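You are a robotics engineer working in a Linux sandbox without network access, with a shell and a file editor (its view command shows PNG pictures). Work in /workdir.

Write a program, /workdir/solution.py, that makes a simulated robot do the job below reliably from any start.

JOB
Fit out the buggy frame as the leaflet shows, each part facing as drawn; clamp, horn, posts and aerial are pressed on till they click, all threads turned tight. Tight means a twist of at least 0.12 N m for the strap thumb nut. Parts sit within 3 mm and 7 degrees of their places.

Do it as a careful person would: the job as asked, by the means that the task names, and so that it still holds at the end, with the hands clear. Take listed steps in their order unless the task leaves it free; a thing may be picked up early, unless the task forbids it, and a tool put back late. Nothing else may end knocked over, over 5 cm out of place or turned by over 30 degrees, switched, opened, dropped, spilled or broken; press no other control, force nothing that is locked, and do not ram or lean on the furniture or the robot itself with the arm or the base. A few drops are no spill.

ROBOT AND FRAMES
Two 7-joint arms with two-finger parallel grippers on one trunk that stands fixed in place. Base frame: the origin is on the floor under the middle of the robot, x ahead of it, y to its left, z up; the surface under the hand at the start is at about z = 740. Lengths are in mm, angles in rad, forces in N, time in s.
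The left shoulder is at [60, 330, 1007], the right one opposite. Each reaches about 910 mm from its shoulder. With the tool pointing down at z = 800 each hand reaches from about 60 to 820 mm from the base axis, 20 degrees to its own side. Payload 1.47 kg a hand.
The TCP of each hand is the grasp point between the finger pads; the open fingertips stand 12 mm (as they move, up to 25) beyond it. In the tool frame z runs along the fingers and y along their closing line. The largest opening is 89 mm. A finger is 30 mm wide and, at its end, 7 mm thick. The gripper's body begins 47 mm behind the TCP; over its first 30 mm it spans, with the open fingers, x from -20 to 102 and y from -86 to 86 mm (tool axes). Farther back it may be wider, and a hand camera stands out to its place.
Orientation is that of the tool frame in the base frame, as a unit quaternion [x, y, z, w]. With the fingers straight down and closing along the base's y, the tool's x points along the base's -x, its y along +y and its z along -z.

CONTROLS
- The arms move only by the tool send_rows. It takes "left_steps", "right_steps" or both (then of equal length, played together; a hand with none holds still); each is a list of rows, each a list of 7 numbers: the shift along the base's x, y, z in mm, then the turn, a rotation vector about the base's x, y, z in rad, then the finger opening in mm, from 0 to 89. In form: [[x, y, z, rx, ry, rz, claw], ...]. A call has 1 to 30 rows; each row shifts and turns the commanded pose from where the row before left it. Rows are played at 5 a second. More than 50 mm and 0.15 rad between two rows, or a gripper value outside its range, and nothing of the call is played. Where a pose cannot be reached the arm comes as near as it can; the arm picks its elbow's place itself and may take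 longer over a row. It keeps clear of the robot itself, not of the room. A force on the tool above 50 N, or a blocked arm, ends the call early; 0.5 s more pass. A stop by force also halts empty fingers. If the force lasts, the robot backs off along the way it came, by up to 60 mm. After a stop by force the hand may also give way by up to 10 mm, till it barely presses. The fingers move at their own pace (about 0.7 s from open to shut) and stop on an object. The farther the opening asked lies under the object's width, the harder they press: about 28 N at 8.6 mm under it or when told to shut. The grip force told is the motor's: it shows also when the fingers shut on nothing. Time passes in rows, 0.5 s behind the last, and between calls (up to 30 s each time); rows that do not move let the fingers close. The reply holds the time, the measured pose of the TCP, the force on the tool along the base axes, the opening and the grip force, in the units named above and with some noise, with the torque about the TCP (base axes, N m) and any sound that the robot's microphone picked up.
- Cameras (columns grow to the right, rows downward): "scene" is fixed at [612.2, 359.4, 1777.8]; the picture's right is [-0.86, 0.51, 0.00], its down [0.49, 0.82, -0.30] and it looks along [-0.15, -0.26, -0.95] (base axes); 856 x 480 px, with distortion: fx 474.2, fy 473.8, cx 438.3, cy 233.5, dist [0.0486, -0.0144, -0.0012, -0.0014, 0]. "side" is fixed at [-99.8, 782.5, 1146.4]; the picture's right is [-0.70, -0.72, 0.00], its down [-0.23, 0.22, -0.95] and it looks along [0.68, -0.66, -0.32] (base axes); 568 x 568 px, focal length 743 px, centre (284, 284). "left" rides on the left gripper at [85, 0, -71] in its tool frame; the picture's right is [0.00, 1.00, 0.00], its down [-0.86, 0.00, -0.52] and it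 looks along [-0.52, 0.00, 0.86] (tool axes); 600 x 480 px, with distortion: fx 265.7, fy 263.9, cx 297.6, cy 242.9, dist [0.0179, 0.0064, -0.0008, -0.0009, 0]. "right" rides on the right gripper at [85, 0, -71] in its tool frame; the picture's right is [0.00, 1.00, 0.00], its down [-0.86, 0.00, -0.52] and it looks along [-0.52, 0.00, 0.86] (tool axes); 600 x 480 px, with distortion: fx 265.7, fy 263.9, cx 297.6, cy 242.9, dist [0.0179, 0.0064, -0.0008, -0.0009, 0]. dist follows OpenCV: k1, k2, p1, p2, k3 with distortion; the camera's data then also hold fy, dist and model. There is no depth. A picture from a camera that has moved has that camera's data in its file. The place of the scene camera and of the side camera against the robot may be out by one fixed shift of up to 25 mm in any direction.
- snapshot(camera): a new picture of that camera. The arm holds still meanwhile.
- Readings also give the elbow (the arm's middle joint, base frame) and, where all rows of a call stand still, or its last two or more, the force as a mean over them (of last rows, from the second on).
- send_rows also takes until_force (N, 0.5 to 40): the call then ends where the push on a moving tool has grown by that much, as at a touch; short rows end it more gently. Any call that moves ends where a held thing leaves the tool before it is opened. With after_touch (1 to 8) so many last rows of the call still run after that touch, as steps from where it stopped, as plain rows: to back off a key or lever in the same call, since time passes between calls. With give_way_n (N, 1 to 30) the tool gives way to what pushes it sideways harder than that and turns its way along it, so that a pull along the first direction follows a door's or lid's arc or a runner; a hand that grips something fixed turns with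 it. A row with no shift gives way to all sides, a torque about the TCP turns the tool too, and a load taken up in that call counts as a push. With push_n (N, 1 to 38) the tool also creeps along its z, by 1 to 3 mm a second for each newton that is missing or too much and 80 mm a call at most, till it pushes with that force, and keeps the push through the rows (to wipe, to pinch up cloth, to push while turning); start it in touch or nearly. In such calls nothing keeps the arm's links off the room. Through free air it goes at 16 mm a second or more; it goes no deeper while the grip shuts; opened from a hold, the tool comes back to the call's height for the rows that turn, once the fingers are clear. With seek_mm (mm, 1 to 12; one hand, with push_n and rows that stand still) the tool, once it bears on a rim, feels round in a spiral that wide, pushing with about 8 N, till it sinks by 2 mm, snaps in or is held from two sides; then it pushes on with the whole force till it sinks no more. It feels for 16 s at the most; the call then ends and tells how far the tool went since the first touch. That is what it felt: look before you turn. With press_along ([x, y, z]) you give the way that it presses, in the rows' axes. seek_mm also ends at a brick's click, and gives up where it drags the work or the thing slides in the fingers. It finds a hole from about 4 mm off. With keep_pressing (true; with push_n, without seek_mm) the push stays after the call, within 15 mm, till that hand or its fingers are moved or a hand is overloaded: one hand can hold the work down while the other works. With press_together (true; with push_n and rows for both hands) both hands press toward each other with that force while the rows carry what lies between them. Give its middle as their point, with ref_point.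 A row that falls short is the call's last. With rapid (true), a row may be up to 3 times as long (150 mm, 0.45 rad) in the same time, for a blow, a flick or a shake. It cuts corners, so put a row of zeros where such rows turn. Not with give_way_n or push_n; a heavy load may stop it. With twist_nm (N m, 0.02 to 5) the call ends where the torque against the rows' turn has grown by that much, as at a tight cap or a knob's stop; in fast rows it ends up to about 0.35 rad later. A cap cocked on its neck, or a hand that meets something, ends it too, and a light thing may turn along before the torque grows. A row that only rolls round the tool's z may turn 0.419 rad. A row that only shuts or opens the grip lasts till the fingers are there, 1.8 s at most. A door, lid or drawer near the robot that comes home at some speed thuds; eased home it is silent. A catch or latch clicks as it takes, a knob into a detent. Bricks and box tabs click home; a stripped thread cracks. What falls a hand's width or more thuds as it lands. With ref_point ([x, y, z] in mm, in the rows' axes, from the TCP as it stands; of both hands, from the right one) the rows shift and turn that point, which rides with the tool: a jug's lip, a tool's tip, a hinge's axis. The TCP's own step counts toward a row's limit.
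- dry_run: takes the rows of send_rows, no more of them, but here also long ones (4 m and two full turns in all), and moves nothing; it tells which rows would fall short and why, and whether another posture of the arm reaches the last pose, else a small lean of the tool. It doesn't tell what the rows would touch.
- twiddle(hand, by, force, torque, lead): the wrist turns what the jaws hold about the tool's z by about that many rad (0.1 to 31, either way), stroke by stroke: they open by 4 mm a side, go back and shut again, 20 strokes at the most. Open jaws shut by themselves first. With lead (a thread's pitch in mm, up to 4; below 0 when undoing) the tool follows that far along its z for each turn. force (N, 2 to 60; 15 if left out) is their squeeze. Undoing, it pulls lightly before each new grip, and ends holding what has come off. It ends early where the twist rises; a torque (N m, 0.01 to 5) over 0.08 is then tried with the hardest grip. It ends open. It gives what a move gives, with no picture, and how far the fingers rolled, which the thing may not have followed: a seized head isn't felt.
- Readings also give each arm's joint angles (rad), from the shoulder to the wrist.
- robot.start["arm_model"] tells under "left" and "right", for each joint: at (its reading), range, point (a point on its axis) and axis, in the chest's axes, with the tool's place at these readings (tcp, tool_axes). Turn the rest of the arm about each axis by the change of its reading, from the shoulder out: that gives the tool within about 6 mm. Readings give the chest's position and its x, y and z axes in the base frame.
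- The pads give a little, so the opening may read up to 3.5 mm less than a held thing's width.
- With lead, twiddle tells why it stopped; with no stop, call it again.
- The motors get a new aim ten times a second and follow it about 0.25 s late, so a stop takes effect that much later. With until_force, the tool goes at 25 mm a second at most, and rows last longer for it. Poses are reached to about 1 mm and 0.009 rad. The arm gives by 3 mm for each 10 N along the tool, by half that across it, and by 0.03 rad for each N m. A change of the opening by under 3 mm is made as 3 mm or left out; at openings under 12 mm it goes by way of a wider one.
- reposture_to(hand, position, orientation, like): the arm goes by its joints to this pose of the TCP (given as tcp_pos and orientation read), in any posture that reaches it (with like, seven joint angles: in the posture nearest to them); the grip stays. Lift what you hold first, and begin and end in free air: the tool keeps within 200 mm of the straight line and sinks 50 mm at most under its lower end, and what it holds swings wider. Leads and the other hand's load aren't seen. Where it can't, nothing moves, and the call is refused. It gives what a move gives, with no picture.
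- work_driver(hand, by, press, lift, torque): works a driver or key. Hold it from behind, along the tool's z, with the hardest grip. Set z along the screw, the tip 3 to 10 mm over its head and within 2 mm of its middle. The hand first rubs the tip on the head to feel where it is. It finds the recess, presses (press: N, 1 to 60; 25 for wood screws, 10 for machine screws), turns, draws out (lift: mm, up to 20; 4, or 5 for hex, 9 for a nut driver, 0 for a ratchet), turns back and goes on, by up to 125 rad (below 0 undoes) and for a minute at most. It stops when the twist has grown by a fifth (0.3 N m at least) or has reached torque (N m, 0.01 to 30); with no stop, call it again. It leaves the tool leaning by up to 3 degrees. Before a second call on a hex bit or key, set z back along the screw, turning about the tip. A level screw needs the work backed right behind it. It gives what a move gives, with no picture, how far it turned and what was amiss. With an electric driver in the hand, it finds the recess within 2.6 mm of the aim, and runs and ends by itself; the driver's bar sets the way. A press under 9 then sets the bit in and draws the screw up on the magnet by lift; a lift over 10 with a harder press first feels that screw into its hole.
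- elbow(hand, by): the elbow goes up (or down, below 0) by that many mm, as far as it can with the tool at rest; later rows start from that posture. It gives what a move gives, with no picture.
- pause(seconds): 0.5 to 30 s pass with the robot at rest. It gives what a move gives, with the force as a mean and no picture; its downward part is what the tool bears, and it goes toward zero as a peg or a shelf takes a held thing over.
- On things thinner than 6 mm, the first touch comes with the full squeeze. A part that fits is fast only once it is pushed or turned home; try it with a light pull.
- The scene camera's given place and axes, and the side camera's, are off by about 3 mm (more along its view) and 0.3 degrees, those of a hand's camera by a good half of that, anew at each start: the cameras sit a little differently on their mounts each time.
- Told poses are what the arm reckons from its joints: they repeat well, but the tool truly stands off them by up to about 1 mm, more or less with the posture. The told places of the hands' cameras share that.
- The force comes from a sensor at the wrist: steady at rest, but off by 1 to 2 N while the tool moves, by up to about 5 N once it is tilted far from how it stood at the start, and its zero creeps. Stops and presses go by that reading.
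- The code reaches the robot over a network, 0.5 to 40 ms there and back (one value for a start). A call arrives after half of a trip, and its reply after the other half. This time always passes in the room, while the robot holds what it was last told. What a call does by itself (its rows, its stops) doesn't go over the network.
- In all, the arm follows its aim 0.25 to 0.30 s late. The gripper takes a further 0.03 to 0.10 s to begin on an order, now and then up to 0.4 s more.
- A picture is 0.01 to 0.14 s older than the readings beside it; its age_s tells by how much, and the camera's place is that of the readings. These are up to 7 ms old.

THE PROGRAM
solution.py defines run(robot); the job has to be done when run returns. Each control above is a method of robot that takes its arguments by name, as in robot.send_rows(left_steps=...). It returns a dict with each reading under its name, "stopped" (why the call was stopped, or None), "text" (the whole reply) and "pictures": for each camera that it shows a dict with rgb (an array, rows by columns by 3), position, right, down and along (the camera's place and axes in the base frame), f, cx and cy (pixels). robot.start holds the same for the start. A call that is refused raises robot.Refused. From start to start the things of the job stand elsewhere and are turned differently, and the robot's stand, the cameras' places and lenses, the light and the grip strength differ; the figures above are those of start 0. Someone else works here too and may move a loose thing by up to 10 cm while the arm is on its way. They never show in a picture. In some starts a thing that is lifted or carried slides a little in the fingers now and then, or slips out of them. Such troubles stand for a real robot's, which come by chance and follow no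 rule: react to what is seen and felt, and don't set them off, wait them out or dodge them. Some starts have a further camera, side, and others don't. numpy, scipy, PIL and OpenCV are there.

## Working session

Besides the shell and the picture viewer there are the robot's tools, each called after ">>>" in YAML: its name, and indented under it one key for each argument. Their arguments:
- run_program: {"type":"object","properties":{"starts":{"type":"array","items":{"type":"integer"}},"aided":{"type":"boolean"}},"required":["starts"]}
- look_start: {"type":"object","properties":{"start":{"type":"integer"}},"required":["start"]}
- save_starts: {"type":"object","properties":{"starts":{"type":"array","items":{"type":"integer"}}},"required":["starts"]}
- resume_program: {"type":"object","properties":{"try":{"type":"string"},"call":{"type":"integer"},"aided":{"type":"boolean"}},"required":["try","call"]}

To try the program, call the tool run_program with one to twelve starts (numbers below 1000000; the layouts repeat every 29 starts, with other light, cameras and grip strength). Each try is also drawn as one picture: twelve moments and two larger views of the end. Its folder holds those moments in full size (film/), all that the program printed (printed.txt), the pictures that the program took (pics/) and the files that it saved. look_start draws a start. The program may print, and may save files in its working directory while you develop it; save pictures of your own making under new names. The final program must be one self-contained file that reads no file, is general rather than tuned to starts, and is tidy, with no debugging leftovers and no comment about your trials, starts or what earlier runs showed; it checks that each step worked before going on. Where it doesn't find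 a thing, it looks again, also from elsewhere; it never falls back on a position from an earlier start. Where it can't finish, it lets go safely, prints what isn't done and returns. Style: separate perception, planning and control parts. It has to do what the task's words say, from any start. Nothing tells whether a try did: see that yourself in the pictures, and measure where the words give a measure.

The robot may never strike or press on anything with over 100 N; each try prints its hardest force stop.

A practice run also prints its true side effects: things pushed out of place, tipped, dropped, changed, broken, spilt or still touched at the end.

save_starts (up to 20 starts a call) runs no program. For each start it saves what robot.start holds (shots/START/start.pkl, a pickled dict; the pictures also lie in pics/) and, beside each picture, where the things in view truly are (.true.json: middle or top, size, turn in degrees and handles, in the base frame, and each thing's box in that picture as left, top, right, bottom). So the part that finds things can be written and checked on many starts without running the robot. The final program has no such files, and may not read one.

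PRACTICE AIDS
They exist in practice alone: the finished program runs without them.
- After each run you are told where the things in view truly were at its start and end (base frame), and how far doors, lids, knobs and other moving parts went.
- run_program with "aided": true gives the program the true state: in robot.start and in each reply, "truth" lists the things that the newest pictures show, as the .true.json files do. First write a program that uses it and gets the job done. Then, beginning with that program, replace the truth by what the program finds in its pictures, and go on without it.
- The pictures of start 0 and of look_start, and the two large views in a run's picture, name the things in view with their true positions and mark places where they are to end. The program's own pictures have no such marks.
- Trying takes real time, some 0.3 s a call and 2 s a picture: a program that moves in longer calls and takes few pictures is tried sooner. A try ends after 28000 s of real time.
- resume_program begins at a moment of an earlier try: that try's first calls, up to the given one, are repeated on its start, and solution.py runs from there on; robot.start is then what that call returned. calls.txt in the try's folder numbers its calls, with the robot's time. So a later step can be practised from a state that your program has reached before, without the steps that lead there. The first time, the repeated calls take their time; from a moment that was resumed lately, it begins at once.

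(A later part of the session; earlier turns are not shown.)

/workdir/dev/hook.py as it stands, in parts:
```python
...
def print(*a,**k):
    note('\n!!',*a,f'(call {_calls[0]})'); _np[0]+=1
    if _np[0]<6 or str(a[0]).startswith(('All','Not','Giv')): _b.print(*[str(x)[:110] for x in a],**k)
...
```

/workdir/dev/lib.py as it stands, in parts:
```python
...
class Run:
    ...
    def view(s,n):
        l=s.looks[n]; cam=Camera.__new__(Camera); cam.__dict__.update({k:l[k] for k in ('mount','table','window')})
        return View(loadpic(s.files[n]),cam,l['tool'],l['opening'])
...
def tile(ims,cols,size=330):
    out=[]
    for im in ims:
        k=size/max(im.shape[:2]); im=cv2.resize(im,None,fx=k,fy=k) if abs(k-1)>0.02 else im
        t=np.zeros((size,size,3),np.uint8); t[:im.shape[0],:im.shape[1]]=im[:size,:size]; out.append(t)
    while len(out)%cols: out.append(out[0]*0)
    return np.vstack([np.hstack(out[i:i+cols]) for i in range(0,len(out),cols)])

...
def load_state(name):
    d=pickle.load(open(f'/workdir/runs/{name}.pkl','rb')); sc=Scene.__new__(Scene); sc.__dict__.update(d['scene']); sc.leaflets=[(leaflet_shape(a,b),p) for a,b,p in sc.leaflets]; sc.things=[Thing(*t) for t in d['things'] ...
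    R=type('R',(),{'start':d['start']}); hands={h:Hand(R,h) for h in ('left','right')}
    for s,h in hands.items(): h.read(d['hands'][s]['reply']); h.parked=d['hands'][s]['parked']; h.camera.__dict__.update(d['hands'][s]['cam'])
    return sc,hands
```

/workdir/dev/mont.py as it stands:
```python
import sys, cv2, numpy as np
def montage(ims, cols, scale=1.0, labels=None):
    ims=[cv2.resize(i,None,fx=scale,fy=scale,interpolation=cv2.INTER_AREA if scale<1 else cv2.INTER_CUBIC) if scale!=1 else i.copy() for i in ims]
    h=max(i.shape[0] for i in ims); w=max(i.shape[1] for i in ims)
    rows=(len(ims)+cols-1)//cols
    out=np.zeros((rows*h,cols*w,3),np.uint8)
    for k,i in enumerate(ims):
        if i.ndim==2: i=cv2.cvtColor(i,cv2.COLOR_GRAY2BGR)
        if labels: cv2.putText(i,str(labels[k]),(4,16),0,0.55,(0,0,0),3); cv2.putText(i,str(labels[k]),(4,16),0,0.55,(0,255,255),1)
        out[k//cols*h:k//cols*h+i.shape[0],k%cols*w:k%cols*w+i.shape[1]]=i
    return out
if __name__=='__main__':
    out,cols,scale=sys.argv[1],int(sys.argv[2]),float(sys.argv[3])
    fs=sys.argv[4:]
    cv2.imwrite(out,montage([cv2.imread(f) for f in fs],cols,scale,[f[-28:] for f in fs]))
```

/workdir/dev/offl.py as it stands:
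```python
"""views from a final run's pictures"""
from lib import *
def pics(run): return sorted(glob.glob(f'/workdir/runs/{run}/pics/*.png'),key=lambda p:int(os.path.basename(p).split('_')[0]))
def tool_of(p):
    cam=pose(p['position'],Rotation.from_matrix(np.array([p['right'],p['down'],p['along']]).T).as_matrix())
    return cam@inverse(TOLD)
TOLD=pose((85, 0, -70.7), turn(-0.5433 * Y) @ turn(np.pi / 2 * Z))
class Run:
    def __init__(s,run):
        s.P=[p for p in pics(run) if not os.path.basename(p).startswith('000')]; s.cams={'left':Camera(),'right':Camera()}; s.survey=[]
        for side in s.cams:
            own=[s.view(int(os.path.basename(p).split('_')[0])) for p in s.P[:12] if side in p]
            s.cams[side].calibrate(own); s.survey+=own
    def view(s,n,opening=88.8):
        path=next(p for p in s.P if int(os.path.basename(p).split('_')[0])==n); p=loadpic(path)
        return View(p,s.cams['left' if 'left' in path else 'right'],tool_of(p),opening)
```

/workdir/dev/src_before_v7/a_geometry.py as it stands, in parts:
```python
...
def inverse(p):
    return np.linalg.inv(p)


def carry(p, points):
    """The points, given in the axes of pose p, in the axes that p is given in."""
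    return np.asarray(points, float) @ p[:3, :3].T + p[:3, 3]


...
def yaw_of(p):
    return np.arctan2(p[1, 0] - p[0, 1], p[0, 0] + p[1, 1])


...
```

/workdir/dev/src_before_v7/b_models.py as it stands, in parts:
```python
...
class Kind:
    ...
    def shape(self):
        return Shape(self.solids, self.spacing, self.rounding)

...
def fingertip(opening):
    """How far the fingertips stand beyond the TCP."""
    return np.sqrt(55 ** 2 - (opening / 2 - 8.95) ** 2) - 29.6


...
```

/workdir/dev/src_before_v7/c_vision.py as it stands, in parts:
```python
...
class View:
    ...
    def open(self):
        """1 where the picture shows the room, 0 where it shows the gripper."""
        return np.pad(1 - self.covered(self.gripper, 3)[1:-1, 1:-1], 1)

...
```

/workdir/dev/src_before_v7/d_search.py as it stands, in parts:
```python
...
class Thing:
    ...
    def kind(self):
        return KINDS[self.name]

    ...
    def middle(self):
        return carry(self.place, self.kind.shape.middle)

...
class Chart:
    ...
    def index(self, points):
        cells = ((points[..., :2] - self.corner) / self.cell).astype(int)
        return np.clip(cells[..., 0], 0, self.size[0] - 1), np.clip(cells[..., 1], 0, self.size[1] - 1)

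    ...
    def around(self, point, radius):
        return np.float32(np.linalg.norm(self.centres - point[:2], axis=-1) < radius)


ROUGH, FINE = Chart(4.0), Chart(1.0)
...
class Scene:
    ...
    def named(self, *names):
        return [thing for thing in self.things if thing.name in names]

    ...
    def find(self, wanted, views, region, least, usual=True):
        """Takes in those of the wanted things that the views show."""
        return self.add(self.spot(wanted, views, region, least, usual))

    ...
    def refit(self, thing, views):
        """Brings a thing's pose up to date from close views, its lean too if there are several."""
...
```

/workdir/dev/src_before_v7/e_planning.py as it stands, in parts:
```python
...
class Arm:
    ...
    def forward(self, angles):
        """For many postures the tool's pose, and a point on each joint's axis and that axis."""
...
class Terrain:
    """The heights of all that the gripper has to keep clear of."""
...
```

```bash
cd /workdir && cat dev/src/d_search.py
```

```text
@dataclass(eq=False)
class Thing:
    name: str
    place: np.ndarray = None
    score: float = 0.0
    seated: bool = False

    @property
    def kind(self):
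        return KINDS[self.name]

    @property
    def body(self):
        return self.kind.shape, self.place

    @property
    def middle(self):
        return carry(self.place, self.kind.shape.middle)

    @property
    def down(self):
        """Of the directions that may point down as it rests, the one that comes nearest to that."""
        return min(np.vstack(self.kind.downs), key=lambda down: down @ self.place[2, :3])

    @property
    def fallen(self):
        """Whether it lies otherwise than is to be expected."""
        return (self.kind.downs[:self.kind.usual] @ self.down).max() < 0.99

    def nearest(self, seat):
        """Of the like poses at a seat, the one that it is turned most like."""
        return min(self.kind.variants(seat), key=lambda place: angle_between(place, self.place))

    def misfit(self, seat):
        """How far it is off a seat: in mm at its middle, and as the angles of its lean and its turn."""
        nearest = self.nearest(seat)
        lean = np.arccos(np.clip(seat[:3, 2] @ self.place[:3, 2], -1, 1))
        twist = abs(yaw_of(inverse(nearest) @ self.place)) * (self.kind.turns != ROUND)
        return np.linalg.norm(self.middle - carry(nearest, self.kind.shape.middle)), lean, twist

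    def overturned(self):
        """Its pose if it were turned over about its length, where it lies."""
        kind, shape = self.kind, self.kind.shape
        over = turn(np.pi * np.eye(3)[shape.lengthwise % 2])
        down = max(np.vstack(kind.downs), key=lambda down: down @ over @ self.down)
        over = Rotation.align_vectors([self.down], [over @ down])[0].as_matrix() @ over
        rise = ((shape.corners - shape.middle) @ np.array([self.down, down]).T).max(0) @ (1, -1)
        return self.place @ pose(shape.middle - over @ shape.middle + rise * self.down, over)

    def lookalikes(self):
        """The thing in other poses that are easily mistaken for its own."""
        axes, shape = self.place[:3, :3], self.kind.shape
        places = [turned(self.place, angle * axes @ self.down, self.middle) for angle in (np.pi, np.pi / 2)]
        if axes[2, 2] < -0.9 or (axes[2, 2] > 0.9 and self.kind.two_faced):
            places.append(self.overturned())
        if shape.radius > 45:
            places += [shifted(self.place, by * axes[:, shape.lengthwise]) for by in (11, -11)]
        return [Thing(self.name, place) for place in places]


def likeness(shape, places, view, span=0.0):
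    """Of poses with one middle, slid level by up to span, the one most like the view in colour.

    Gives that likeness, from 0 to 1, and the pose.
    """
    middle = carry(places[0], shape.middle)
    sight, distance = unit(middle - view.eye), np.linalg.norm(middle - view.eye)
    first = unit(np.cross(view.place[:3, 1], sight))
    pitch = max(shape.grain, 0.7 * distance / view.focal[0])
    inner = int(shape.radius / np.sqrt(max(1 - (shape.radius / distance) ** 2, 0.4)) / pitch) + 4
    slide = int(span / pitch)
    ticks = np.arange(-inner - slide, inner + slide + 1) * pitch
    grid = middle + ticks[None, :, None] * first + ticks[:, None, None] * np.cross(sight, first)
    core = grid[slide:len(grid) - slide, slide:len(grid) - slide]
    rays = unit(core - view.eye).reshape(-1, 3)
    seen = view.read(view.open, grid)
    matches = {colour: seen * view.read(view.match(COLOUR_NAMES[colour]), grid) + (1 - seen) * 0.4
               for colour in set(shape.colours)}
    best = -1.0, places[0]
    for place in places:
        _, colours, bodies = cast([(shape, place)], view.eye, rays)
        colours = np.where(bodies == 0, colours, -1).reshape(core.shape[:2])
        scores, total = 0, 1e-9
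        for colour, match in matches.items():
            patch = np.uint8(colours == colour)
            if patch.any():
                ring = cv2.dilate(patch, np.ones((3, 3)), iterations=3) * (colours < 0)
                weight = np.sqrt(patch.sum())
                template = patch / patch.sum() - 0.7 * ring / max(ring.sum(), 1)
                scores += weight * cv2.matchTemplate(match, np.float32(template), cv2.TM_CCORR)
                total += weight
        scores = np.atleast_2d(scores / total)
        row, column = np.unravel_index(scores.argmax(), scores.shape)
        if scores.max() > best[0]:
            ray = grid[inner + row, inner + column] - view.eye
            best = scores.max(), shifted(place, view.eye + ray * (middle[2] - view.eye[2]) / ray[2] - middle)
    return best


def best_views(points, views, most):
    """The views that show the points best: whole, near and from above."""
    merits = []
    for view in views:
        sight = points.mean(0) - view.eye
        shown = view.read(view.open, points[None]).mean() * (sight @ view.place[:3, 2] > 0)
        merits.append((shown > 0.4) * shown ** 3 * -sight[2] / (sight @ sight))
    return [views[i] for i in np.argsort(merits)[::-1][:most] if merits[i] > 0]


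def few_points(shape, place, count=40):
    return carry(place, shape.skin[::len(shape.skin) // count + 1])


# How far a fit may shift and turn a thing: one that lies flat, one that leans, one that is held askew.
LYING = (3, 3, 0.2, 0.002, 0.002, 0.08)
LEANING = (3, 3, 4, 0.2, 0.2, 0.1)
ASKEW = (1.5, 0.8, 0.5, 0.02, 0.05, 0.12), (2.5, 0.8, 2.5, 0.012, 0.15, 0.015)


def preference(views, first, second, others):
    """How clearly the views show the first bodies rather than the second ones, from -1 to 1."""
    votes = [np.zeros(1)]
    for view in views:
        mask = view.covered(first + second, 0) * view.open
        stride = int(np.sqrt(mask.sum() / 3000)) + 1
        mask = mask[::stride, ::stride] > 0
        if mask.any():
            rays, colours = view.rays(stride * np.argwhere(mask)[:, ::-1]), np.zeros((2, *mask.shape), int)
            for image, bodies in zip(colours, (first, second)):
                image[mask] = cast(bodies + others, view.eye, rays)[1]
            differ = cv2.morphologyEx(np.uint8(colours[0] != colours[1]), cv2.MORPH_OPEN, np.ones((2, 2))) > 0
            matches = np.take_along_axis(np.array([view.match(name)[::stride, ::stride] for name in PALETTE]),
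                                         colours, 0)
            votes.append((matches[0] - matches[1])[differ])
    votes = np.hstack(votes)
    return votes.sum() / (np.abs(votes).sum() + 0.03 * len(votes) + 5)


def judged(thing, views, others, freedom, expected=False):
    """The thing fitted to the views together, with a score from 0 to 1 for its outline and colours.

    If it is expected there, like colours round it do not count against it.
    """
    shape = thing.kind.shape
    fit = fit_pose(shape, thing.place, views, freedom, [view.gripper + others for view in views],
                   slack=0.7 * (len(views) > 1))
    colours = np.mean([likeness(shape, [fit.place], view)[0] for view in views])
    if expected and colours < 0.7:
        colours = max(colours, 0.7 * preference(views, [(shape, fit.place)], [], others))
    plain = fit.place[2, 2] < -0.9 and not thing.kind.two_faced  # a plain underside fits almost any face
    odds = 0.85 if plain else 1.0
    return Thing(thing.name, fit.place, odds * np.sqrt(fit.share * max(colours, 0)))


def triangulated(thing, views):
    """A thing's pose, moved to where the lines of sight to it meet."""
    shape, normal, pull = thing.kind.shape, 0.002 * np.eye(3), np.zeros(3)
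    for view in views:
        sight = unit(carry(likeness(shape, [thing.place], view, 25)[1], shape.middle) - view.eye)
        across = np.eye(3) - np.outer(sight, sight)
        normal, pull = normal + across, pull + across @ (view.eye - thing.middle)
    return shifted(thing.place, np.linalg.solve(normal, pull))


def freely_fitted(name, starts, views, others, level):
    """The best fit, at any lean and height over the table, from some poses to start at."""
    best = Thing(name, starts[0])
    for start in starts:
        thing = Thing(name, start)
        for _ in range(2):
            thing = judged(thing, views, others, LEANING, True)
        if thing.score > best.score and carry(thing.place, thing.kind.shape.corners)[:, 2].min() > level - 1.5:
            best = thing
    return best


def leaning(lying, views, others, level):
    """A thing that was fitted as lying flat, or a pose leaning on others that the views show better."""
    shape, tilts = lying.kind.shape, [np.zeros(3)]
    if shape.radius < 30:
        tilts += [angle * turn(Z * way * np.pi / 3) @ X for angle in (0.35, 0.8) for way in range(6)]
    starts = [turned(start, tilt, carry(start, shape.middle))
              for start in (lying.place, triangulated(lying, views)) for tilt in tilts]
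    best = freely_fitted(lying.name, starts, views, others, level)
    return likeliest(best, best.lookalikes(), views, others, LEANING) if best.score > lying.score + 0.04 else lying


def perched(poor, views, others, level):
    """A thing that was fitted poorly, or a pose on top of others near there that the views show clearly."""
    kind, shape, best = poor.kind, poor.kind.shape, Thing(poor.name)
    yaws = np.linspace(0, 2 * np.pi, int(2 * shape.radius / shape.grain) + 1, endpoint=False)
    starts = [likeness(shape, [kind.resting(down, *poor.middle[:2], level + rise, yaw) for yaw in yaws], view, 40)[1]
              for down, rise, view in itertools.product(kind.rests, (16, 34), views[:2])]
    while (better := freely_fitted(poor.name, starts, views, others, level)).score > best.score + 0.02:
        best, stride = better, 0.2 * shape.radius * better.place[:3, shape.lengthwise]
        starts = [shifted(turned(best.place, angle * Z, best.middle), way * stride)
                  for angle, way in itertools.product((-0.22, 0, 0.22), (-1, 0, 1))]
    if best.score < max(0.62, poor.score + 0.08):
        return poor
    return likeliest(best, best.lookalikes(), views, others, LEANING)


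def likeliest(best, rivals, views, others, freedom):
    """A fitted thing, or the one of its rivals that the views clearly show better."""
    for rival in rivals:
        rival = judged(rival, views, others, freedom, True)
        lead, needed = rival.score - best.score, 0.3 * (best.place[2, 2] > -0.9)
        if lead > -0.15 and 3 * lead + preference(views, [rival.body], [best.body], others) > needed:
            best = rival
    return best


def fit_held(thing, view, pads, others):
    """Fits a thing that is held at a point between the pads, and may have slid down, tipped or turned there."""
    line = view.tool[:3, 1]
    down = unit(line * line[2] - Z)
    pivot, choices = carry(inverse(thing.place), pads), []
    for slide, tip in ((0, 0), (4.5, 0), (9, 0), (14, 0), (0, 0.35), (0, -0.35), (0, 0.7), (0, -0.7)):
        if tip and max(choice[1].share for choice in choices) > 0.4:
            break
        start = shifted(turned(thing.place, tip * line, pads), slide * down)
        axes = np.array([np.cross(line, down), line, down]).T if slide else view.tool[:3, :3]
        freedom = (0.5, 0.6, 1.5, 0.012, 0.02, 0.015) if slide else (1.5, 0.6, 0.15, 0.012, 0.05, 0.015)
        fit = fit_pose(thing.kind.shape, start, [view], freedom, [view.gripper + others], axes, pivot, 10)
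        aside = (carry(fit.place, pivot) - carry(start, pivot)) @ axes[:, 0]
        doubt = 0.02 * aside ** 2 + (0.12 + 0.005 * slide if slide else 0.3 * bool(tip))
        choices.append((fit.share - doubt, fit))
    best = square = max(choices, key=lambda choice: choice[0])[1]
    for freedom in ASKEW if square.share < 0.55 else ():
        fit = square
        for _ in range(2):
            fit = fit_pose(thing.kind.shape, fit.place, [view], freedom, [view.gripper + others], view.tool[:3, :3],
                           carry(inverse(fit.place), pads), 8)
        if fit.share > max(best.share, square.share + 0.22) and angle_between(fit.place, square.place) > 0.07:
            best = fit
    return best


class Chart:
    """A grid of square cells over the table."""

    def __init__(self, cell):
        self.cell, self.corner = cell, np.array([120.0, -760.0])
        self.size = int(900 / cell), int(1380 / cell)
        self.centres = self.corner + cell * (np.dstack(np.indices(self.size)) + 0.5)

    def index(self, points):
        cells = ((points[..., :2] - self.corner) / self.cell).astype(int)
        return np.clip(cells[..., 0], 0, self.size[0] - 1), np.clip(cells[..., 1], 0, self.size[1] - 1)

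    def at_level(self, level):
        return np.dstack([self.centres, np.broadcast_to(level, self.size)])

    def grown(self, image, by):
        width = 2 * int(round(by / self.cell)) + 1
        return cv2.dilate(image, cv2.getStructuringElement(cv2.MORPH_ELLIPSE, (width, width)))

    def blurred(self, image, by):
        return cv2.GaussianBlur(image, (0, 0), by / self.cell)

    def heights(self, bodies, level):
        """The height of the highest body over each cell."""
        heights = np.full(self.size, level, np.float32)
        solids = [carry(place, np.vstack([s.bottom, s.top])) for shape, place in bodies for s in shape.solids]
        for corners in sorted(solids, key=lambda corners: corners[:, 2].max()):
            cells = np.rint(16 * ((corners[:, :2] - self.corner) / self.cell - 0.5)).astype(np.int32)
            cv2.fillConvexPoly(heights, cv2.convexHull(cells[:, ::-1].copy()), corners[:, 2].max(), shift=4)
        return heights

    def shrunk(self, image, by):
        return image.max() - self.grown(image.max() - image, by)

    def patches(self, image, area):
        """The connected patches of an image that are larger than area."""
        _, labels, stats, _ = cv2.connectedComponentsWithStats(image, connectivity=4)
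        return image * (stats[labels, cv2.CC_STAT_AREA] * self.cell ** 2 > area)

    def around(self, point, radius):
        return np.float32(np.linalg.norm(self.centres - point[:2], axis=-1) < radius)


ROUGH, FINE = Chart(4.0), Chart(1.0)
CLUTTER = 45  # the height taken for things that are not known


def search(name, rests, views, region, levels, known, most):
    """Things of a kind that the views show in a region of the rough chart, the likeliest first.

    levels holds the height that a thing would rest at over each cell, known the other bodies.
    """
    kind, guesses = KINDS[name], []
    shape = kind.shape
    alike = GREYS if kind.key in GREYS else [kind.key]
    unknown = [view.open * (1 - view.covered(known, 1, alike)) for view in views]
    evidences = {}
    for down in rests:
        lying = kind.resting(down, 0, 0, 0, 0)
        keyed = carry(lying, shape.skin[shape.skin_colours == COLOUR_NAMES.index(kind.key)])
        height = 5 * round(np.median(keyed[:, 2]) / 5)
        if height not in evidences:
            grid = ROUGH.at_level(levels + height)
            evidences[height] = region * (
                sum(view.read(view.match(kind.key) * mask, grid) for view, mask in zip(views, unknown))
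                / np.maximum(sum(view.read(view.open, grid) for view in views), 1))
        reach = np.linalg.norm(carry(lying, shape.corners)[:, :2], axis=1).max()
        spread = max(0.8 * np.sqrt(keyed[:, :2].var(0).sum()), 5)
        bumps = ROUGH.blurred(evidences[height], spread) - ROUGH.blurred(evidences[height], 2 * spread)
        peaks = np.argwhere((bumps == ROUGH.grown(bumps, 8)) & (bumps > max(0.02, 0.15 * bumps.max())))
        period = 2 * np.pi
        if abs(unit(down)[2]) > 0.999:
            period /= kind.turns if kind.turns < ROUND else np.inf
        yaws = np.linspace(0, period, int(period * reach / (3 * shape.grain)) + 1, endpoint=False)
        for cell in sorted(map(tuple, peaks), key=lambda cell: -bumps[cell])[:most]:
            places = [kind.resting(down, *ROUGH.centres[cell], levels[cell], yaw) for yaw in yaws]
            span = 0.4 * reach + np.hypot(*keyed.mean(0)[:2]) + 8
            for view in best_views(few_points(shape, places[0]), views, 2):
                score, place = likeness(shape, places, view, span)
                guesses.append(Thing(name, place, score))
    guesses.sort(key=lambda thing: -thing.score)
    found = []
    for guess in guesses[:6]:
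        near = best_views(few_points(shape, guess.place), views, 3)
        if near and guess.score > max(0.25, 0.6 * guesses[0].score):
            fits = sorted((judged(guess, [view], known, LYING) for view in near), key=lambda thing: -thing.score)
            found.append(Thing(name, fits[0].place, np.mean([thing.score for thing in fits[:2]])))
    return sorted(found, key=lambda thing: -thing.score)


def overlap(a, b):
    """The share of the smaller of two things that lies in or at the other, as seen from above."""
    a, b = sorted((a, b), key=lambda thing: thing.kind.shape.radius)
    hull = cv2.convexHull(np.float32(carry(b.place, b.kind.shape.corners)[:, :2]))
    return np.mean([cv2.pointPolygonTest(hull, (x, y), False) > 0 for x, y, _ in few_points(*a.body)])


class Scene:
    """What is known of the table and of the things on it."""

    def __init__(self, views, level):
        self.level, self.things, self.leaflets = level, [], []
        self.lost = {}    # for each name, the places where such a thing went missing
        self.haunts = []  # the part in work as it lay and as it is to sit: dropped there, it may fall in
        self.unknown = np.full(ROUGH.size, level, np.float32)
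        self.bare = self.bare_table(views)
        self.top = cv2.fillConvexPoly(np.zeros_like(self.bare), cv2.convexHull(cv2.findNonZero(self.bare)), 1)

    def bodies(self, *without):
        return [thing.body for thing in self.things if thing not in without]

    def named(self, *names):
        return [thing for thing in self.things if thing.name in names]

    def forget(self, thing):
        self.things.remove(thing)
        self.lost.setdefault(thing.name, []).append(thing.middle)

    def seat(self, step):
        """Where a step's part has to end; the horn goes where the servo really sits."""
        if step.name == "horn":
            servo = self.named("servo")[0].place
            return pose(carry(servo, SPLINE), self.named("frame")[0].place[:3, :3])
        return self.named("frame")[0].place @ step.seat

    def shown(self, views, images):
        """The cells where images of the views mostly say yes."""
        grid = ROUGH.at_level(self.level)
        seen = sum(view.read(view.open, grid) for view in views)
        return np.uint8(sum(view.read(view.open * image, grid) for view, image in zip(views, images))
                        > 0.4 * np.maximum(seen, 1))

    def bare_table(self, views):
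        """The cells where the views show the table, or where known things hide it."""
        bare = self.shown(views, [np.maximum(view.match("table") - view.match("white"),
                                             view.covered(self.bodies() + self.leaflets, 3)) for view in views])
        return ROUGH.patches(cv2.morphologyEx(bare, cv2.MORPH_OPEN, np.ones((3, 3))), 1e5)

    def spot(self, wanted, views, region, least, usual=True):
        """Those of the wanted things (names, repeated as often as they occur) that the views show."""
        wanted, known = list(wanted), self.bodies()
        bases = self.named("rack", "cradle") if usual else self.things
        levels = ROUGH.heights([thing.body for thing in bases], self.level)
        found = [thing for name in dict.fromkeys(wanted) for thing in search(
            name, KINDS[name].rests[:KINDS[name].usual if usual else None], views, region, levels, known, 8)]
        spotted = []
        for thing in sorted(found, key=lambda thing: -thing.score):
            rivals = spotted + [other for other in self.things if other.kind.key == thing.kind.key]
            if thing.name in wanted and thing.score > least and all(overlap(thing, other) < 0.3 for other in rivals):
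                wanted.remove(thing.name)
                spotted.append(thing)
        return spotted

    def add(self, things):
        """Takes things in; they account for what was not known where they lie."""
        self.things += things
        explained = ROUGH.grown(ROUGH.heights([thing.body for thing in things], 0), 20) > 0
        self.unknown[explained & (self.unknown <= self.level + CLUTTER)] = self.level
        return things

    def find(self, wanted, views, region, least, usual=True):
        """Takes in those of the wanted things that the views show."""
        return self.add(self.spot(wanted, views, region, least, usual))

    def take_stock(self, views):
        """Finds the frame, the stands and then the parts: first where they are usually laid out."""
        for frame in self.find(["frame"], views, self.top, 0.45):
            for name, reach in (("rack", 460), ("cradle", 360)):
                self.find([name], views, self.top * ROUGH.around(frame.middle, reach), 0.45)
        self.find_leaflets(views)
        self.map_table(views)
        racked = ROUGH.heights([thing.body for thing in self.named("rack")], 0) > 0
        self.find([name for name in self.missing() if name in RACKED], views, racked, 0.45)
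        for rack, stay in itertools.product(self.named("rack"), self.named(*STAYS)[:1]):
            x, y, _ = carry(inverse(rack.place), stay.middle)
            from_stay = flat_pose(x, y, 0, np.pi * (y < 0)) @ pose((-np.sign(x * y) * SOCKET[0], -SOCKET[1], 0))
            self.things.append(Thing("holders", rack.place @ from_stay))
        for frame in self.named("frame"):
            near = self.usable * ROUGH.around(frame.middle, 460)
            near *= np.abs(ROUGH.centres[..., 1] - frame.middle[1]) < 380
            for region, least in ((near, 0.6), (self.usable, 0.65), (near, 0.5)):
                self.find(self.missing(), views, region, least)
        self.map_table(views)

    def missing(self):
        names = [step.name for step in STEPS]
        for thing in self.named(*names):
            names.remove(thing.name)
        return names

    def find_leaflets(self, views):
        """Finds the leaflets' stands, each by a straight stretch of the near edge of all that is paper."""
        paper = self.shown(views, [view.match("white") * (1 - view.covered(self.bodies(), 3)) for view in views])
        paper = ROUGH.grown(ROUGH.shrunk(ROUGH.grown(paper * ROUGH.shrunk(self.top, 20), 12), 20), 8)
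        paper = ROUGH.patches(paper, 22000)
        columns = np.flatnonzero(paper.any(0))
        front = ROUGH.at_level(self.level)[paper.argmax(0)[columns], columns]
        while len(front):
            lines = []
            for yaw in np.radians(np.arange(-30, 30, 0.5)):
                depth, along, _ = (front @ turn(Z * yaw)).T
                near = depth[np.maximum(6 - np.abs(depth - depth[:, None]), 0).sum(1).argmax()]
                on = np.flatnonzero(np.abs(depth - near) < 6)
                on = max(np.split(on, np.flatnonzero(np.diff(along[on]) > 60) + 1), key=len)
                lines.append(((6 - np.abs(depth[on] - near)).sum(), yaw, near, on, along[on]))
            _, yaw, near, on, along = max(lines, key=lambda line: line[0])
            if len(on) * ROUGH.cell < 120:
                break
            self.leaflets.append((leaflet_shape(along.min() - 4, along.max() + 4),
                                  pose(self.level * Z, turn(Z * yaw)) @ pose((near - 4) * X)))
            front = np.delete(front, np.s_[on[0]:on[-1] + 1], 0)

    def map_table(self, views):
        """Marks where things may lie, and guesses the height of all that is not known."""
        self.bare = self.bare_table(views)
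        self.usable = ROUGH.grown(ROUGH.shrunk(ROUGH.grown(self.bare, 44), 44), 16)
        self.unknown = np.float32(self.level + CLUTTER * (1 - self.bare) * ROUGH.shrunk(self.top, 20))
        for shape, place in self.leaflets:
            depth, along, _ = carry(inverse(place), ROUGH.at_level(self.level)).transpose(2, 0, 1)
            under = (depth > 0) & (along > shape.lows[0, 1]) & (along < shape.highs[0, 1])
            self.unknown[under] = self.level + np.minimum(10 + LEAFLET_SLOPE * depth[under], LEAFLET_HEIGHT)
            self.usable[under] = 0

    def ground(self, thing):
        """The heights of the table and of the larger things that a thing might lie on."""
        larger = [other for other in self.things if other.kind.shape.radius > thing.kind.shape.radius]
        return ROUGH.heights([other.body for other in larger if thing.fallen or other.name != "holders"], self.level)

    def open_space(self, thing):
        """For each cell, how far the bare table reaches all round it, if a thing is thought away."""
        free = self.bare * ROUGH.shrunk(self.top, 12) * (self.unknown <= self.level)
        free[ROUGH.heights(self.bodies(thing), self.level) > self.level] = 0
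        return cv2.distanceTransform(free, cv2.DIST_L2, 5) * ROUGH.cell

    def unsettled(self, thing):
        """Whether a thing is at the edge of another, so that it may lean."""
        ground, skin = self.ground(thing), carry(thing.place, thing.kind.shape.skin)
        cells, heights = ROUGH.index(skin), skin[:, 2]
        return ((heights - ROUGH.grown(ground, 4)[cells]).min() < -2
                or (heights - ground[cells])[heights < heights.min() + 3].max() > 5)

    def seems_tilted(self, thing, view):
        """Whether a view shows a thing much better at another lean than the one that it was fitted with."""
        free = freely_fitted(thing.name, [thing.place], [view], self.bodies(thing), self.level - 3)
        return free.score > thing.score + 0.15 and angle_between(free.place, thing.place) > 0.12

    def refit(self, thing, views):
        """Brings a thing's pose up to date from close views, its lean too if there are several."""
        others = self.bodies(thing)
        best = judged(thing, views, others, LYING, True)
        rivals = best.lookalikes()
        if best.score < 0.5:
            rivals += search(thing.name, thing.kind.rests, views, ROUGH.around(thing.middle, 30),
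                             self.ground(thing), others, 2)[:2]
        best = likeliest(best, rivals, views, others, LYING)
        if len(views) > 1:
            best = leaning(best, views, others, self.level)
            if best.score < 0.6 and (self.ground(thing) * ROUGH.around(thing.middle, 45)).max() > self.level + 10:
                best = perched(best, views, others, self.level)
        if best.score < 0.38 or any(overlap(best, twin) > 0.5 for twin in self.named(thing.name) if twin is not thing):
            return False
        thing.place, thing.score = thing.nearest(best.place), best.score
        return True

    def review(self, view, centre, *without):
        """Follows the loose things round a point that have moved, and forgets those that are gone."""
        for thing in self.named("rack", "cradle", *(step.name for step in STEPS)):
            if thing.seated or thing in without or np.linalg.norm(thing.middle - centre) > 160:
                continue
            nearer = [other.body for other in self.things
                      if other is not thing and other.middle[2] > thing.middle[2] - 3]
            shown = view.read(view.open * (1 - view.covered(nearer, 0)), few_points(*thing.body)[None]).mean()
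            if shown > 0.75 and likeness(thing.kind.shape, [thing.place], view, 8)[0] < 0.2:
                note("    review:", thing.name, "has moved")  # DEV
                self.forget(thing)
                self.find([thing.name], [view], ROUGH.around(thing.middle, 130), 0.55)

    def move_frame(self, place):
        """Moves the frame to a pose, and all that is seated on it."""
        change = place @ inverse(self.named("frame")[0].place)
        for thing in self.things:
            if thing.seated or thing.name == "frame":
                thing.place = change @ thing.place
```

```bash
cd /workdir && ls runs/066_start269/pics/*.png | tail -12; tail -20 runs/066_start269/calls.txt; P=$(ls runs/066_start269/pics/*.png | tail -6); python3 dev/mont.py out/m.png 3 0.8 $P
```

```text
runs/066_start269/pics/277_left.png
runs/066_start269/pics/280_left.png
runs/066_start269/pics/284_left.png
runs/066_start269/pics/287_left.png
runs/066_start269/pics/290_left.png
runs/066_start269/pics/293_left.png
runs/066_start269/pics/296_left.png
runs/066_start269/pics/300_left.png
runs/066_start269/pics/303_left.png
runs/066_start269/pics/306_left.png
runs/066_start269/pics/309_left.png
runs/066_start269/pics/312_left.png
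262 799.2 s dry_run
263 804.4 s send_rows
264 804.4 s snapshot
265 833.5 s dry_run
266 834.5 s send_rows
267 834.6 s snapshot
268 835.2 s dry_run
269 839.8 s send_rows
270 839.8 s snapshot
271 840.2 s dry_run
272 842.5 s send_rows
273 842.6 s snapshot
274 843.1 s dry_run
275 845.4 s send_rows
276 845.5 s snapshot
277 845.8 s dry_run
278 850.9 s send_rows
279 850.9 s snapshot
280 880.6 s dry_run
281 886.0 s send_rows
```

View /workdir/out/m.png

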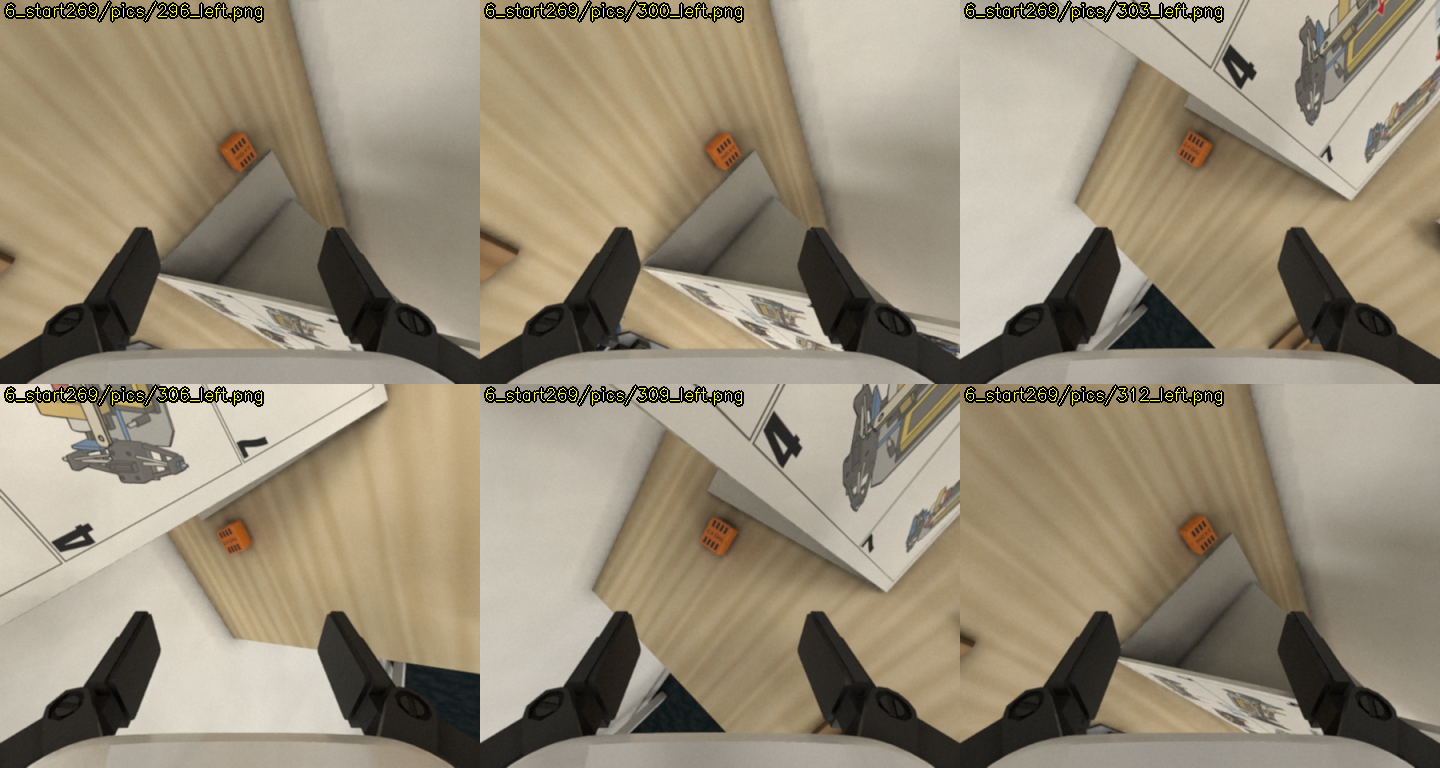

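```bash
cd /workdir && cat dev/lib.py; grep -n "LEAFLET" dev/src/*.py; grep -n "def leaflet_shape" -A14 dev/src/b_models.py; ls shots | head -40 | tr '\n' ' '; python3 dev/mont.py out/m.png 2 1.0 runs/066_start269/pics/000_scene.png runs/066_start269/pics/000_side.png
```

```text
import glob,os,json,sys
for _f in sorted(glob.glob('/workdir/dev/src/*.py')):
    exec(compile(open(_f).read(),_f,'exec'))
def loadpic(path):
    p=json.load(open(path[:-4]+'.json')); p['rgb']=cv2.imread(path)[...,::-1].copy(); return p
def draw(view,shape,place,others=(),k=3,pad=15,im=None):
    o=Outline(view,shape,place,others)
    if not len(o.local): return np.zeros((10,10,3),np.uint8)
    off,tr=o.offsets(o.strengths(3),np.zeros(len(o.local)),1.2)
    lo=np.maximum(o.pixels.min(0)-pad,0).astype(int); hi=(o.pixels.max(0)+pad).astype(int)
    im=np.clip(255*(np.clip(view.rgb[lo[1]:hi[1],lo[0]:hi[0],::-1],0,255)/255)**0.75,0,255).astype(np.uint8)
    if k>20: k=k/max(im.shape[:2])
    im=cv2.resize(im,None,fx=k,fy=k,interpolation=cv2.INTER_CUBIC)
    for p,t,f in zip(o.pixels,tr,off):
        q=((p-lo+0.5)*k-0.5)
        cv2.circle(im,tuple(int(round(v)) for v in q),1,(0,255,0) if t>0.3 and abs(f)<1 else (255,0,255),-1)
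    return im
import pickle,time
np.set_printoptions(suppress=True,linewidth=200,precision=3)
def quat_pose(p,q): return pose(p,Rotation.from_quat(q).as_matrix())
def load_survey(s,run='012',verbose=False):
    st,log=pickle.load(open(f'/workdir/runs/{run}_start{s}/survey.pkl','rb')); views=[]; cams={}
    for h in ('left','right'):
        cam=cams[h]=Camera()
        vs=[View(p,cam,T,o) for side,p,T,o,q in log if side==h]
        cam.calibrate([v for v in vs if v.opening>88]); verbose=False
        for v in vs: v.place=v.tool@cam.mount
        C=inverse(Camera().mount)@cam.mount
        if verbose: print(s,h,'share',round(fit.share,2),fit.count,'corr',C[:3,3],rotvec_of(C[:3,:3])*1000,'mount',cam.mount[:3,3])
        views+=vs
    return st,views,cams
TRUE={'servo':'steering servo','receiver':'receiver','controller':'speed controller','motor':'buggy motor','pack':'drive pack','horn':'servo horn','clamp':'motor clamp','buffer':'front buffer','strap':'pack strap','brace':'buffer brace','nut':'strap thumb nut','tall stay':'tall blue damper stay','short stay':'short red damper stay','post':'body post'}
def truth(s):
    T={}
    for f in glob.glob(f'/workdir/shots/{s%29}/pics/000_*.true.json'):
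        for t in json.load(open(f))['things']: T[(t['name'],tuple(t['centre']))]=t
    return list(T.values())
def off_truth(th,T):
    c=[t for t in T if t['name']==TRUE.get(th.name)]
    if not c: return f'{th.middle.round(0)} {np.degrees(yaw_of(th.place)):.0f}'
    t=min(c,key=lambda t:np.linalg.norm(th.middle-t['centre'])); d=np.linalg.norm(th.middle-t['centre'])
    return f'{d:.1f}'
class Run:
    def __init__(s,name):
        s.dir=glob.glob(f'/workdir/runs/{name}*')[0]; s.looks,s.scene_dict,s.start=pickle.load(open(s.dir+'/looks.pkl','rb'))
        s.files=[f for f in sorted(glob.glob(s.dir+'/pics/*.png'),key=lambda f:int(os.path.basename(f).split('_')[0])) if not os.path.basename(f).startswith('000') and ('left' in f or 'right' in f)]
        s.files=s.files[len(s.files)-len(s.looks):]
    def view(s,n):
        l=s.looks[n]; cam=Camera.__new__(Camera); cam.__dict__.update({k:l[k] for k in ('mount','table','window')})
        return View(loadpic(s.files[n]),cam,l['tool'],l['opening'])
    def scene(s,n,when='before'):
        l=s.looks[n]; d=l.get(when) or s.looks[n+1]['before']; sc=Scene.__new__(Scene); sc.__dict__.update(s.scene_dict); sc.leaflets=[(leaflet_shape(a,b),p) for a,b,p in sc.leaflets]; sc.things=[Thing(*t) for t in d['things']]
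        held=None
        if d['held'] is not None: held=sc.things[d['held']]; held.place=l['tool']@d['hold']
        return sc,held
def tile(ims,cols,size=330):
    out=[]
    for im in ims:
        k=size/max(im.shape[:2]); im=cv2.resize(im,None,fx=k,fy=k) if abs(k-1)>0.02 else im
        t=np.zeros((size,size,3),np.uint8); t[:im.shape[0],:im.shape[1]]=im[:size,:size]; out.append(t)
    while len(out)%cols: out.append(out[0]*0)
    return np.vstack([np.hstack(out[i:i+cols]) for i in range(0,len(out),cols)])

def told_place(picture):
    u, _, v = np.linalg.svd(np.array([picture["right"], picture["down"], picture["along"]]).T)
    return pose(picture["position"], u @ v)
def note(*a,end='\n'):
    if os.environ.get('NOTE'): print(*a,end=end)
def note_fit(name,fit,before,near):
    change=fit.place@inverse(before)
    print(f"{name} {fit.share:.2f}",*(carry(change,near)-near).round(1),"|",*np.degrees(rotvec_of(change[:3,:3])).round(1),end="; ")
def load_state(name):
    d=pickle.load(open(f'/workdir/runs/{name}.pkl','rb')); sc=Scene.__new__(Scene); sc.__dict__.update(d['scene']); sc.leaflets=[(leaflet_shape(a,b),p) for a,b,p in sc.leaflets]; sc.things=[Thing(*t) for t in d['things']]
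    R=type('R',(),{'start':d['start']}); hands={h:Hand(R,h) for h in ('left','right')}
    for s,h in hands.items(): h.read(d['hands'][s]['reply']); h.parked=d['hands'][s]['parked']; h.camera.__dict__.update(d['hands'][s]['cam'])
    return sc,hands
dev/src/b_models.py:79:LEAFLET_HEIGHT, LEAFLET_SLOPE = 300, 1.9
dev/src/b_models.py:84:    top = LEAFLET_HEIGHT / LEAFLET_SLOPE
dev/src/b_models.py:85:    return Shape([slab("white", [(0, 0), (top, 0), (top, LEAFLET_HEIGHT)], right, left, axis=1, sharp=False)], 40)
dev/src/d_search.py:459:            self.unknown[under] = self.level + np.minimum(10 + LEAFLET_SLOPE * depth[under], LEAFLET_HEIGHT)
82:def leaflet_shape(right, left):
83-    """A leaflet on its stand: it leans back along x from its lower edge."""
84-    top = LEAFLET_HEIGHT / LEAFLET_SLOPE
85-    return Shape([slab("white", [(0, 0), (top, 0), (top, LEAFLET_HEIGHT)], right, left, axis=1, sharp=False)], 40)
86-
87-
88-@dataclass
89-class Kind:
90-    """A sort of thing: how it looks, how it may lie, and where it can be pinched.
91-
92-    rests are the directions that may point down; the first ones, as many as usual tells, are to be
93-    expected. It looks the same in so many turns about its z (ROUND for any). A pinch is a point,
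94-    a closing line and a width; the spare ones serve where it has fallen over. If it is two-faced, its
95-    underside looks much like its top. Its weight is in N.
96-    """
0 1 10 11 12 13 14 15 16 17 18 19 2 20 21 22 23 24 25 26 27 28 3 4 5 6 7 8 9 
```

View /workdir/out/m.png

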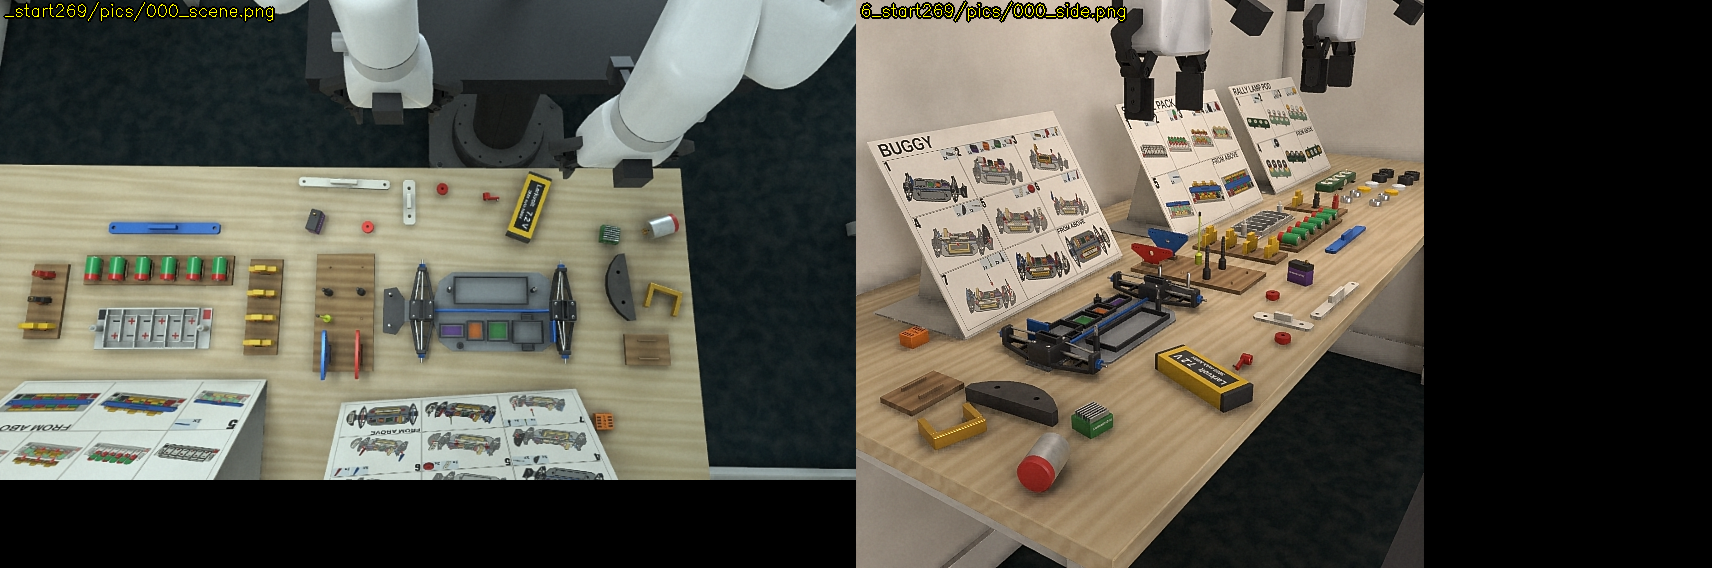

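```bash
cd /workdir/dev && cat > t_269.py <<'E'
from lib import *
import offl
sc,hands=load_state('067_start269/stateS')
print([(t.name,t.middle.round()) for t in sc.things if t.name in('receiver','frame')], sc.level)
for a,p in sc.leaflets: print(a.lows[0,1],a.highs[0,1],p[:3,3],np.degrees(yaw_of(p)))
print({s:h.arm.shoulder for s,h in hands.items()})
r=offl.Run('066_start269')
vs=[r.view(n) for n in (309,312)]
rec=sc.named('receiver')[0]; sc.things.remove(rec)
f=sc.find(['receiver'],vs,ROUGH.around(np.array([918,98,750.]),60),0.35,usual=False)
th=f[0]; print(th.middle,th.score,np.degrees(yaw_of(th.place)), sc.refit(th,vs), th.middle, th.score)
for a,p in sc.leaflets: print(carry(inverse(p),th.middle))
pickle.dump((th.place,th.score),open('/workdir/out/rec269.pkl','wb'))
T=Terrain(sc,th)
im=np.clip((T.heights-sc.level)*2,0,255).astype(np.uint8); im=cv2.cvtColor(im,cv2.COLOR_GRAY2BGR)
im[...,1]+=40*cv2.resize(sc.top,FINE.size[::-1],interpolation=cv2.INTER_NEAREST)
i,j=FINE.index(carry(th.place,th.kind.shape.skin)); im[i,j]=(0,128,255)
cv2.imwrite('/workdir/out/m.png',cv2.resize(im[500:,600:1200][::-1,::-1],None,fx=1.5,fy=1.5))
E
python3 t_269.py
```

```text
[('frame', array([ 630., -118.,  760.])), ('receiver', array([822.,  99., 749.]))] 740.0
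-418.03407077121904 10.647709514801594 [766.123  46.858 740.   ] 3.5
-724.6592841653303 -488.6940096696731 [762.021 -13.301 740.   ] -1.0
{'left': array([  59.968,  330.224, 1006.9  ]), 'right': array([  60.232, -329.776, 1006.9  ])}
[918.309  97.242 749.073] 0.7677940573800726 48.81810401876859 True [917.925  96.435 749.159] 0.7595365011456595
[154.545  40.217   9.159]
[153.965 112.44    9.159]
```

View /workdir/out/m.png

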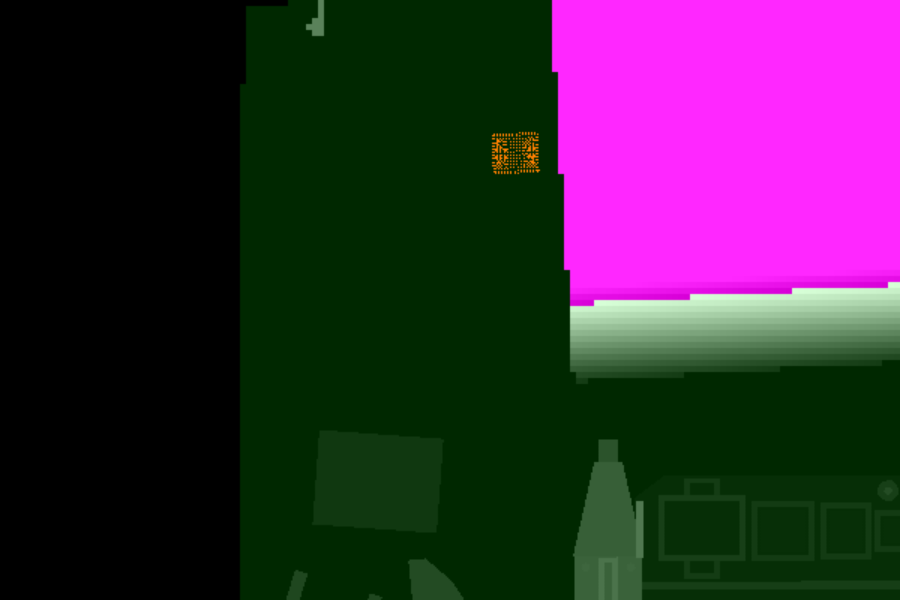

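```bash
cd /workdir/dev && cat > t_269b.py <<'E'
from lib import *
sc,hands=load_state('067_start269/stateS')
h=hands['left']; a=h.arm
print(a.low,a.high)
q=np.tile([0,0.1,0,1.7,0,1.2,0],(30,1)).astype(float); q[:,3]=np.linspace(0.0,1.45,30)
t,p,ax=a.forward(q); print(np.c_[q[:,3],np.linalg.norm(p[:,5]-a.shoulder,axis=1)].round(2).T)
print('wrist to tcp',np.linalg.norm(p[0,5]-t[0,:3,3]), carry(inverse(t[0]),p[0]).round(1))
print(fingertip(0),fingertip(30),fingertip(89))
E
python3 t_269b.py; grep -n "PALM\|CASING\|^LINK\|^FINGER" -A2 src/b_models.py | head -40; cd ..; python3 dev/mont.py out/m.png 3 0.8 runs/066_start269/pics/0{11,14,16,19,72,76}_left.png
```

```text
[-2.934 -1.905 -2.934  0.068 -2.934 -1.538 -2.934] [2.934 1.939 2.934 3.039 2.934 2.987 2.934]
[[  0.     0.05   0.1    0.15   0.2    0.25   0.3    0.35   0.4    0.45   0.5    0.55   0.6    0.65   0.7    0.75   0.8    0.85   0.9    0.95   1.     1.05   1.1    1.15   1.2    1.25   1.3    1.35
    1.4    1.45]
 [636.02 639.02 641.63 643.84 645.64 647.05 648.06 648.66 648.86 648.66 648.05 647.05 645.64 643.83 641.62 639.01 636.01 632.61 628.82 624.64 620.07 615.12 609.79 604.07 597.99 591.53 584.71 577.53
  569.99 562.1 ]]
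wrist to tcp 258.2492672148359 [[-677.3   -0.1 -453.9]
 [-677.3   -0.1 -453.9]
 [-404.2   -0.2 -347.7]
 [-423.2   -0.2 -298.7]
 [ -75.9   -0.1 -246.8]
 [ -75.9   -0.1 -246.8]
 [   0.    -0.1 -149.8]]
24.666909806990112 25.066237295061747 12.366623643080942
253:FINGER = Shape([slab("finger", finger_outline(14.4, -1.8, 1.7), -0.1, 1.9, axis=1),
254-                slab("finger", finger_outline(15.9, -0.7, 2.4), 1.9, 6.7, axis=1),
255-                box("finger", -7.9, 7.9, 6.7, 13.6, -45, -9.1)], 1.5)
256:LINK = Shape([slab("finger", [(4, -39), (15, -39), (44, -70), (40, -80), (20, -66), (4, -50)], -8, 8, axis=0,
257-                   sharp=False)], 4.0)
258-KNUCKLE = Shape([box("finger", -15, 15, 0, 62, -7, 7, sharp=False)], 4.0)
259:PALM = Shape([Solid("white", *[np.array([(x, 50, z), (x, -50, z), (-x, -50, z), (-x, 50, z)], float)
260-                               for x, z in ((24, -48), (38, -100))], sharp=False)], 4.0)
261:CASING = Shape([box("white", -40, 40, -48, 48, -185, -100, sharp=False),
262-                box("black", -56, -30, -17, 17, -121, -83, sharp=False),
263-                slab("black", [(102, -61), (70, -78), (30, -130), (36, -150), (118, -88)], -19, 19, axis=1,
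--
278:            + [(KNUCKLE, side @ swing) for side in sides] + [(PALM, tool)])
279-
280-
```

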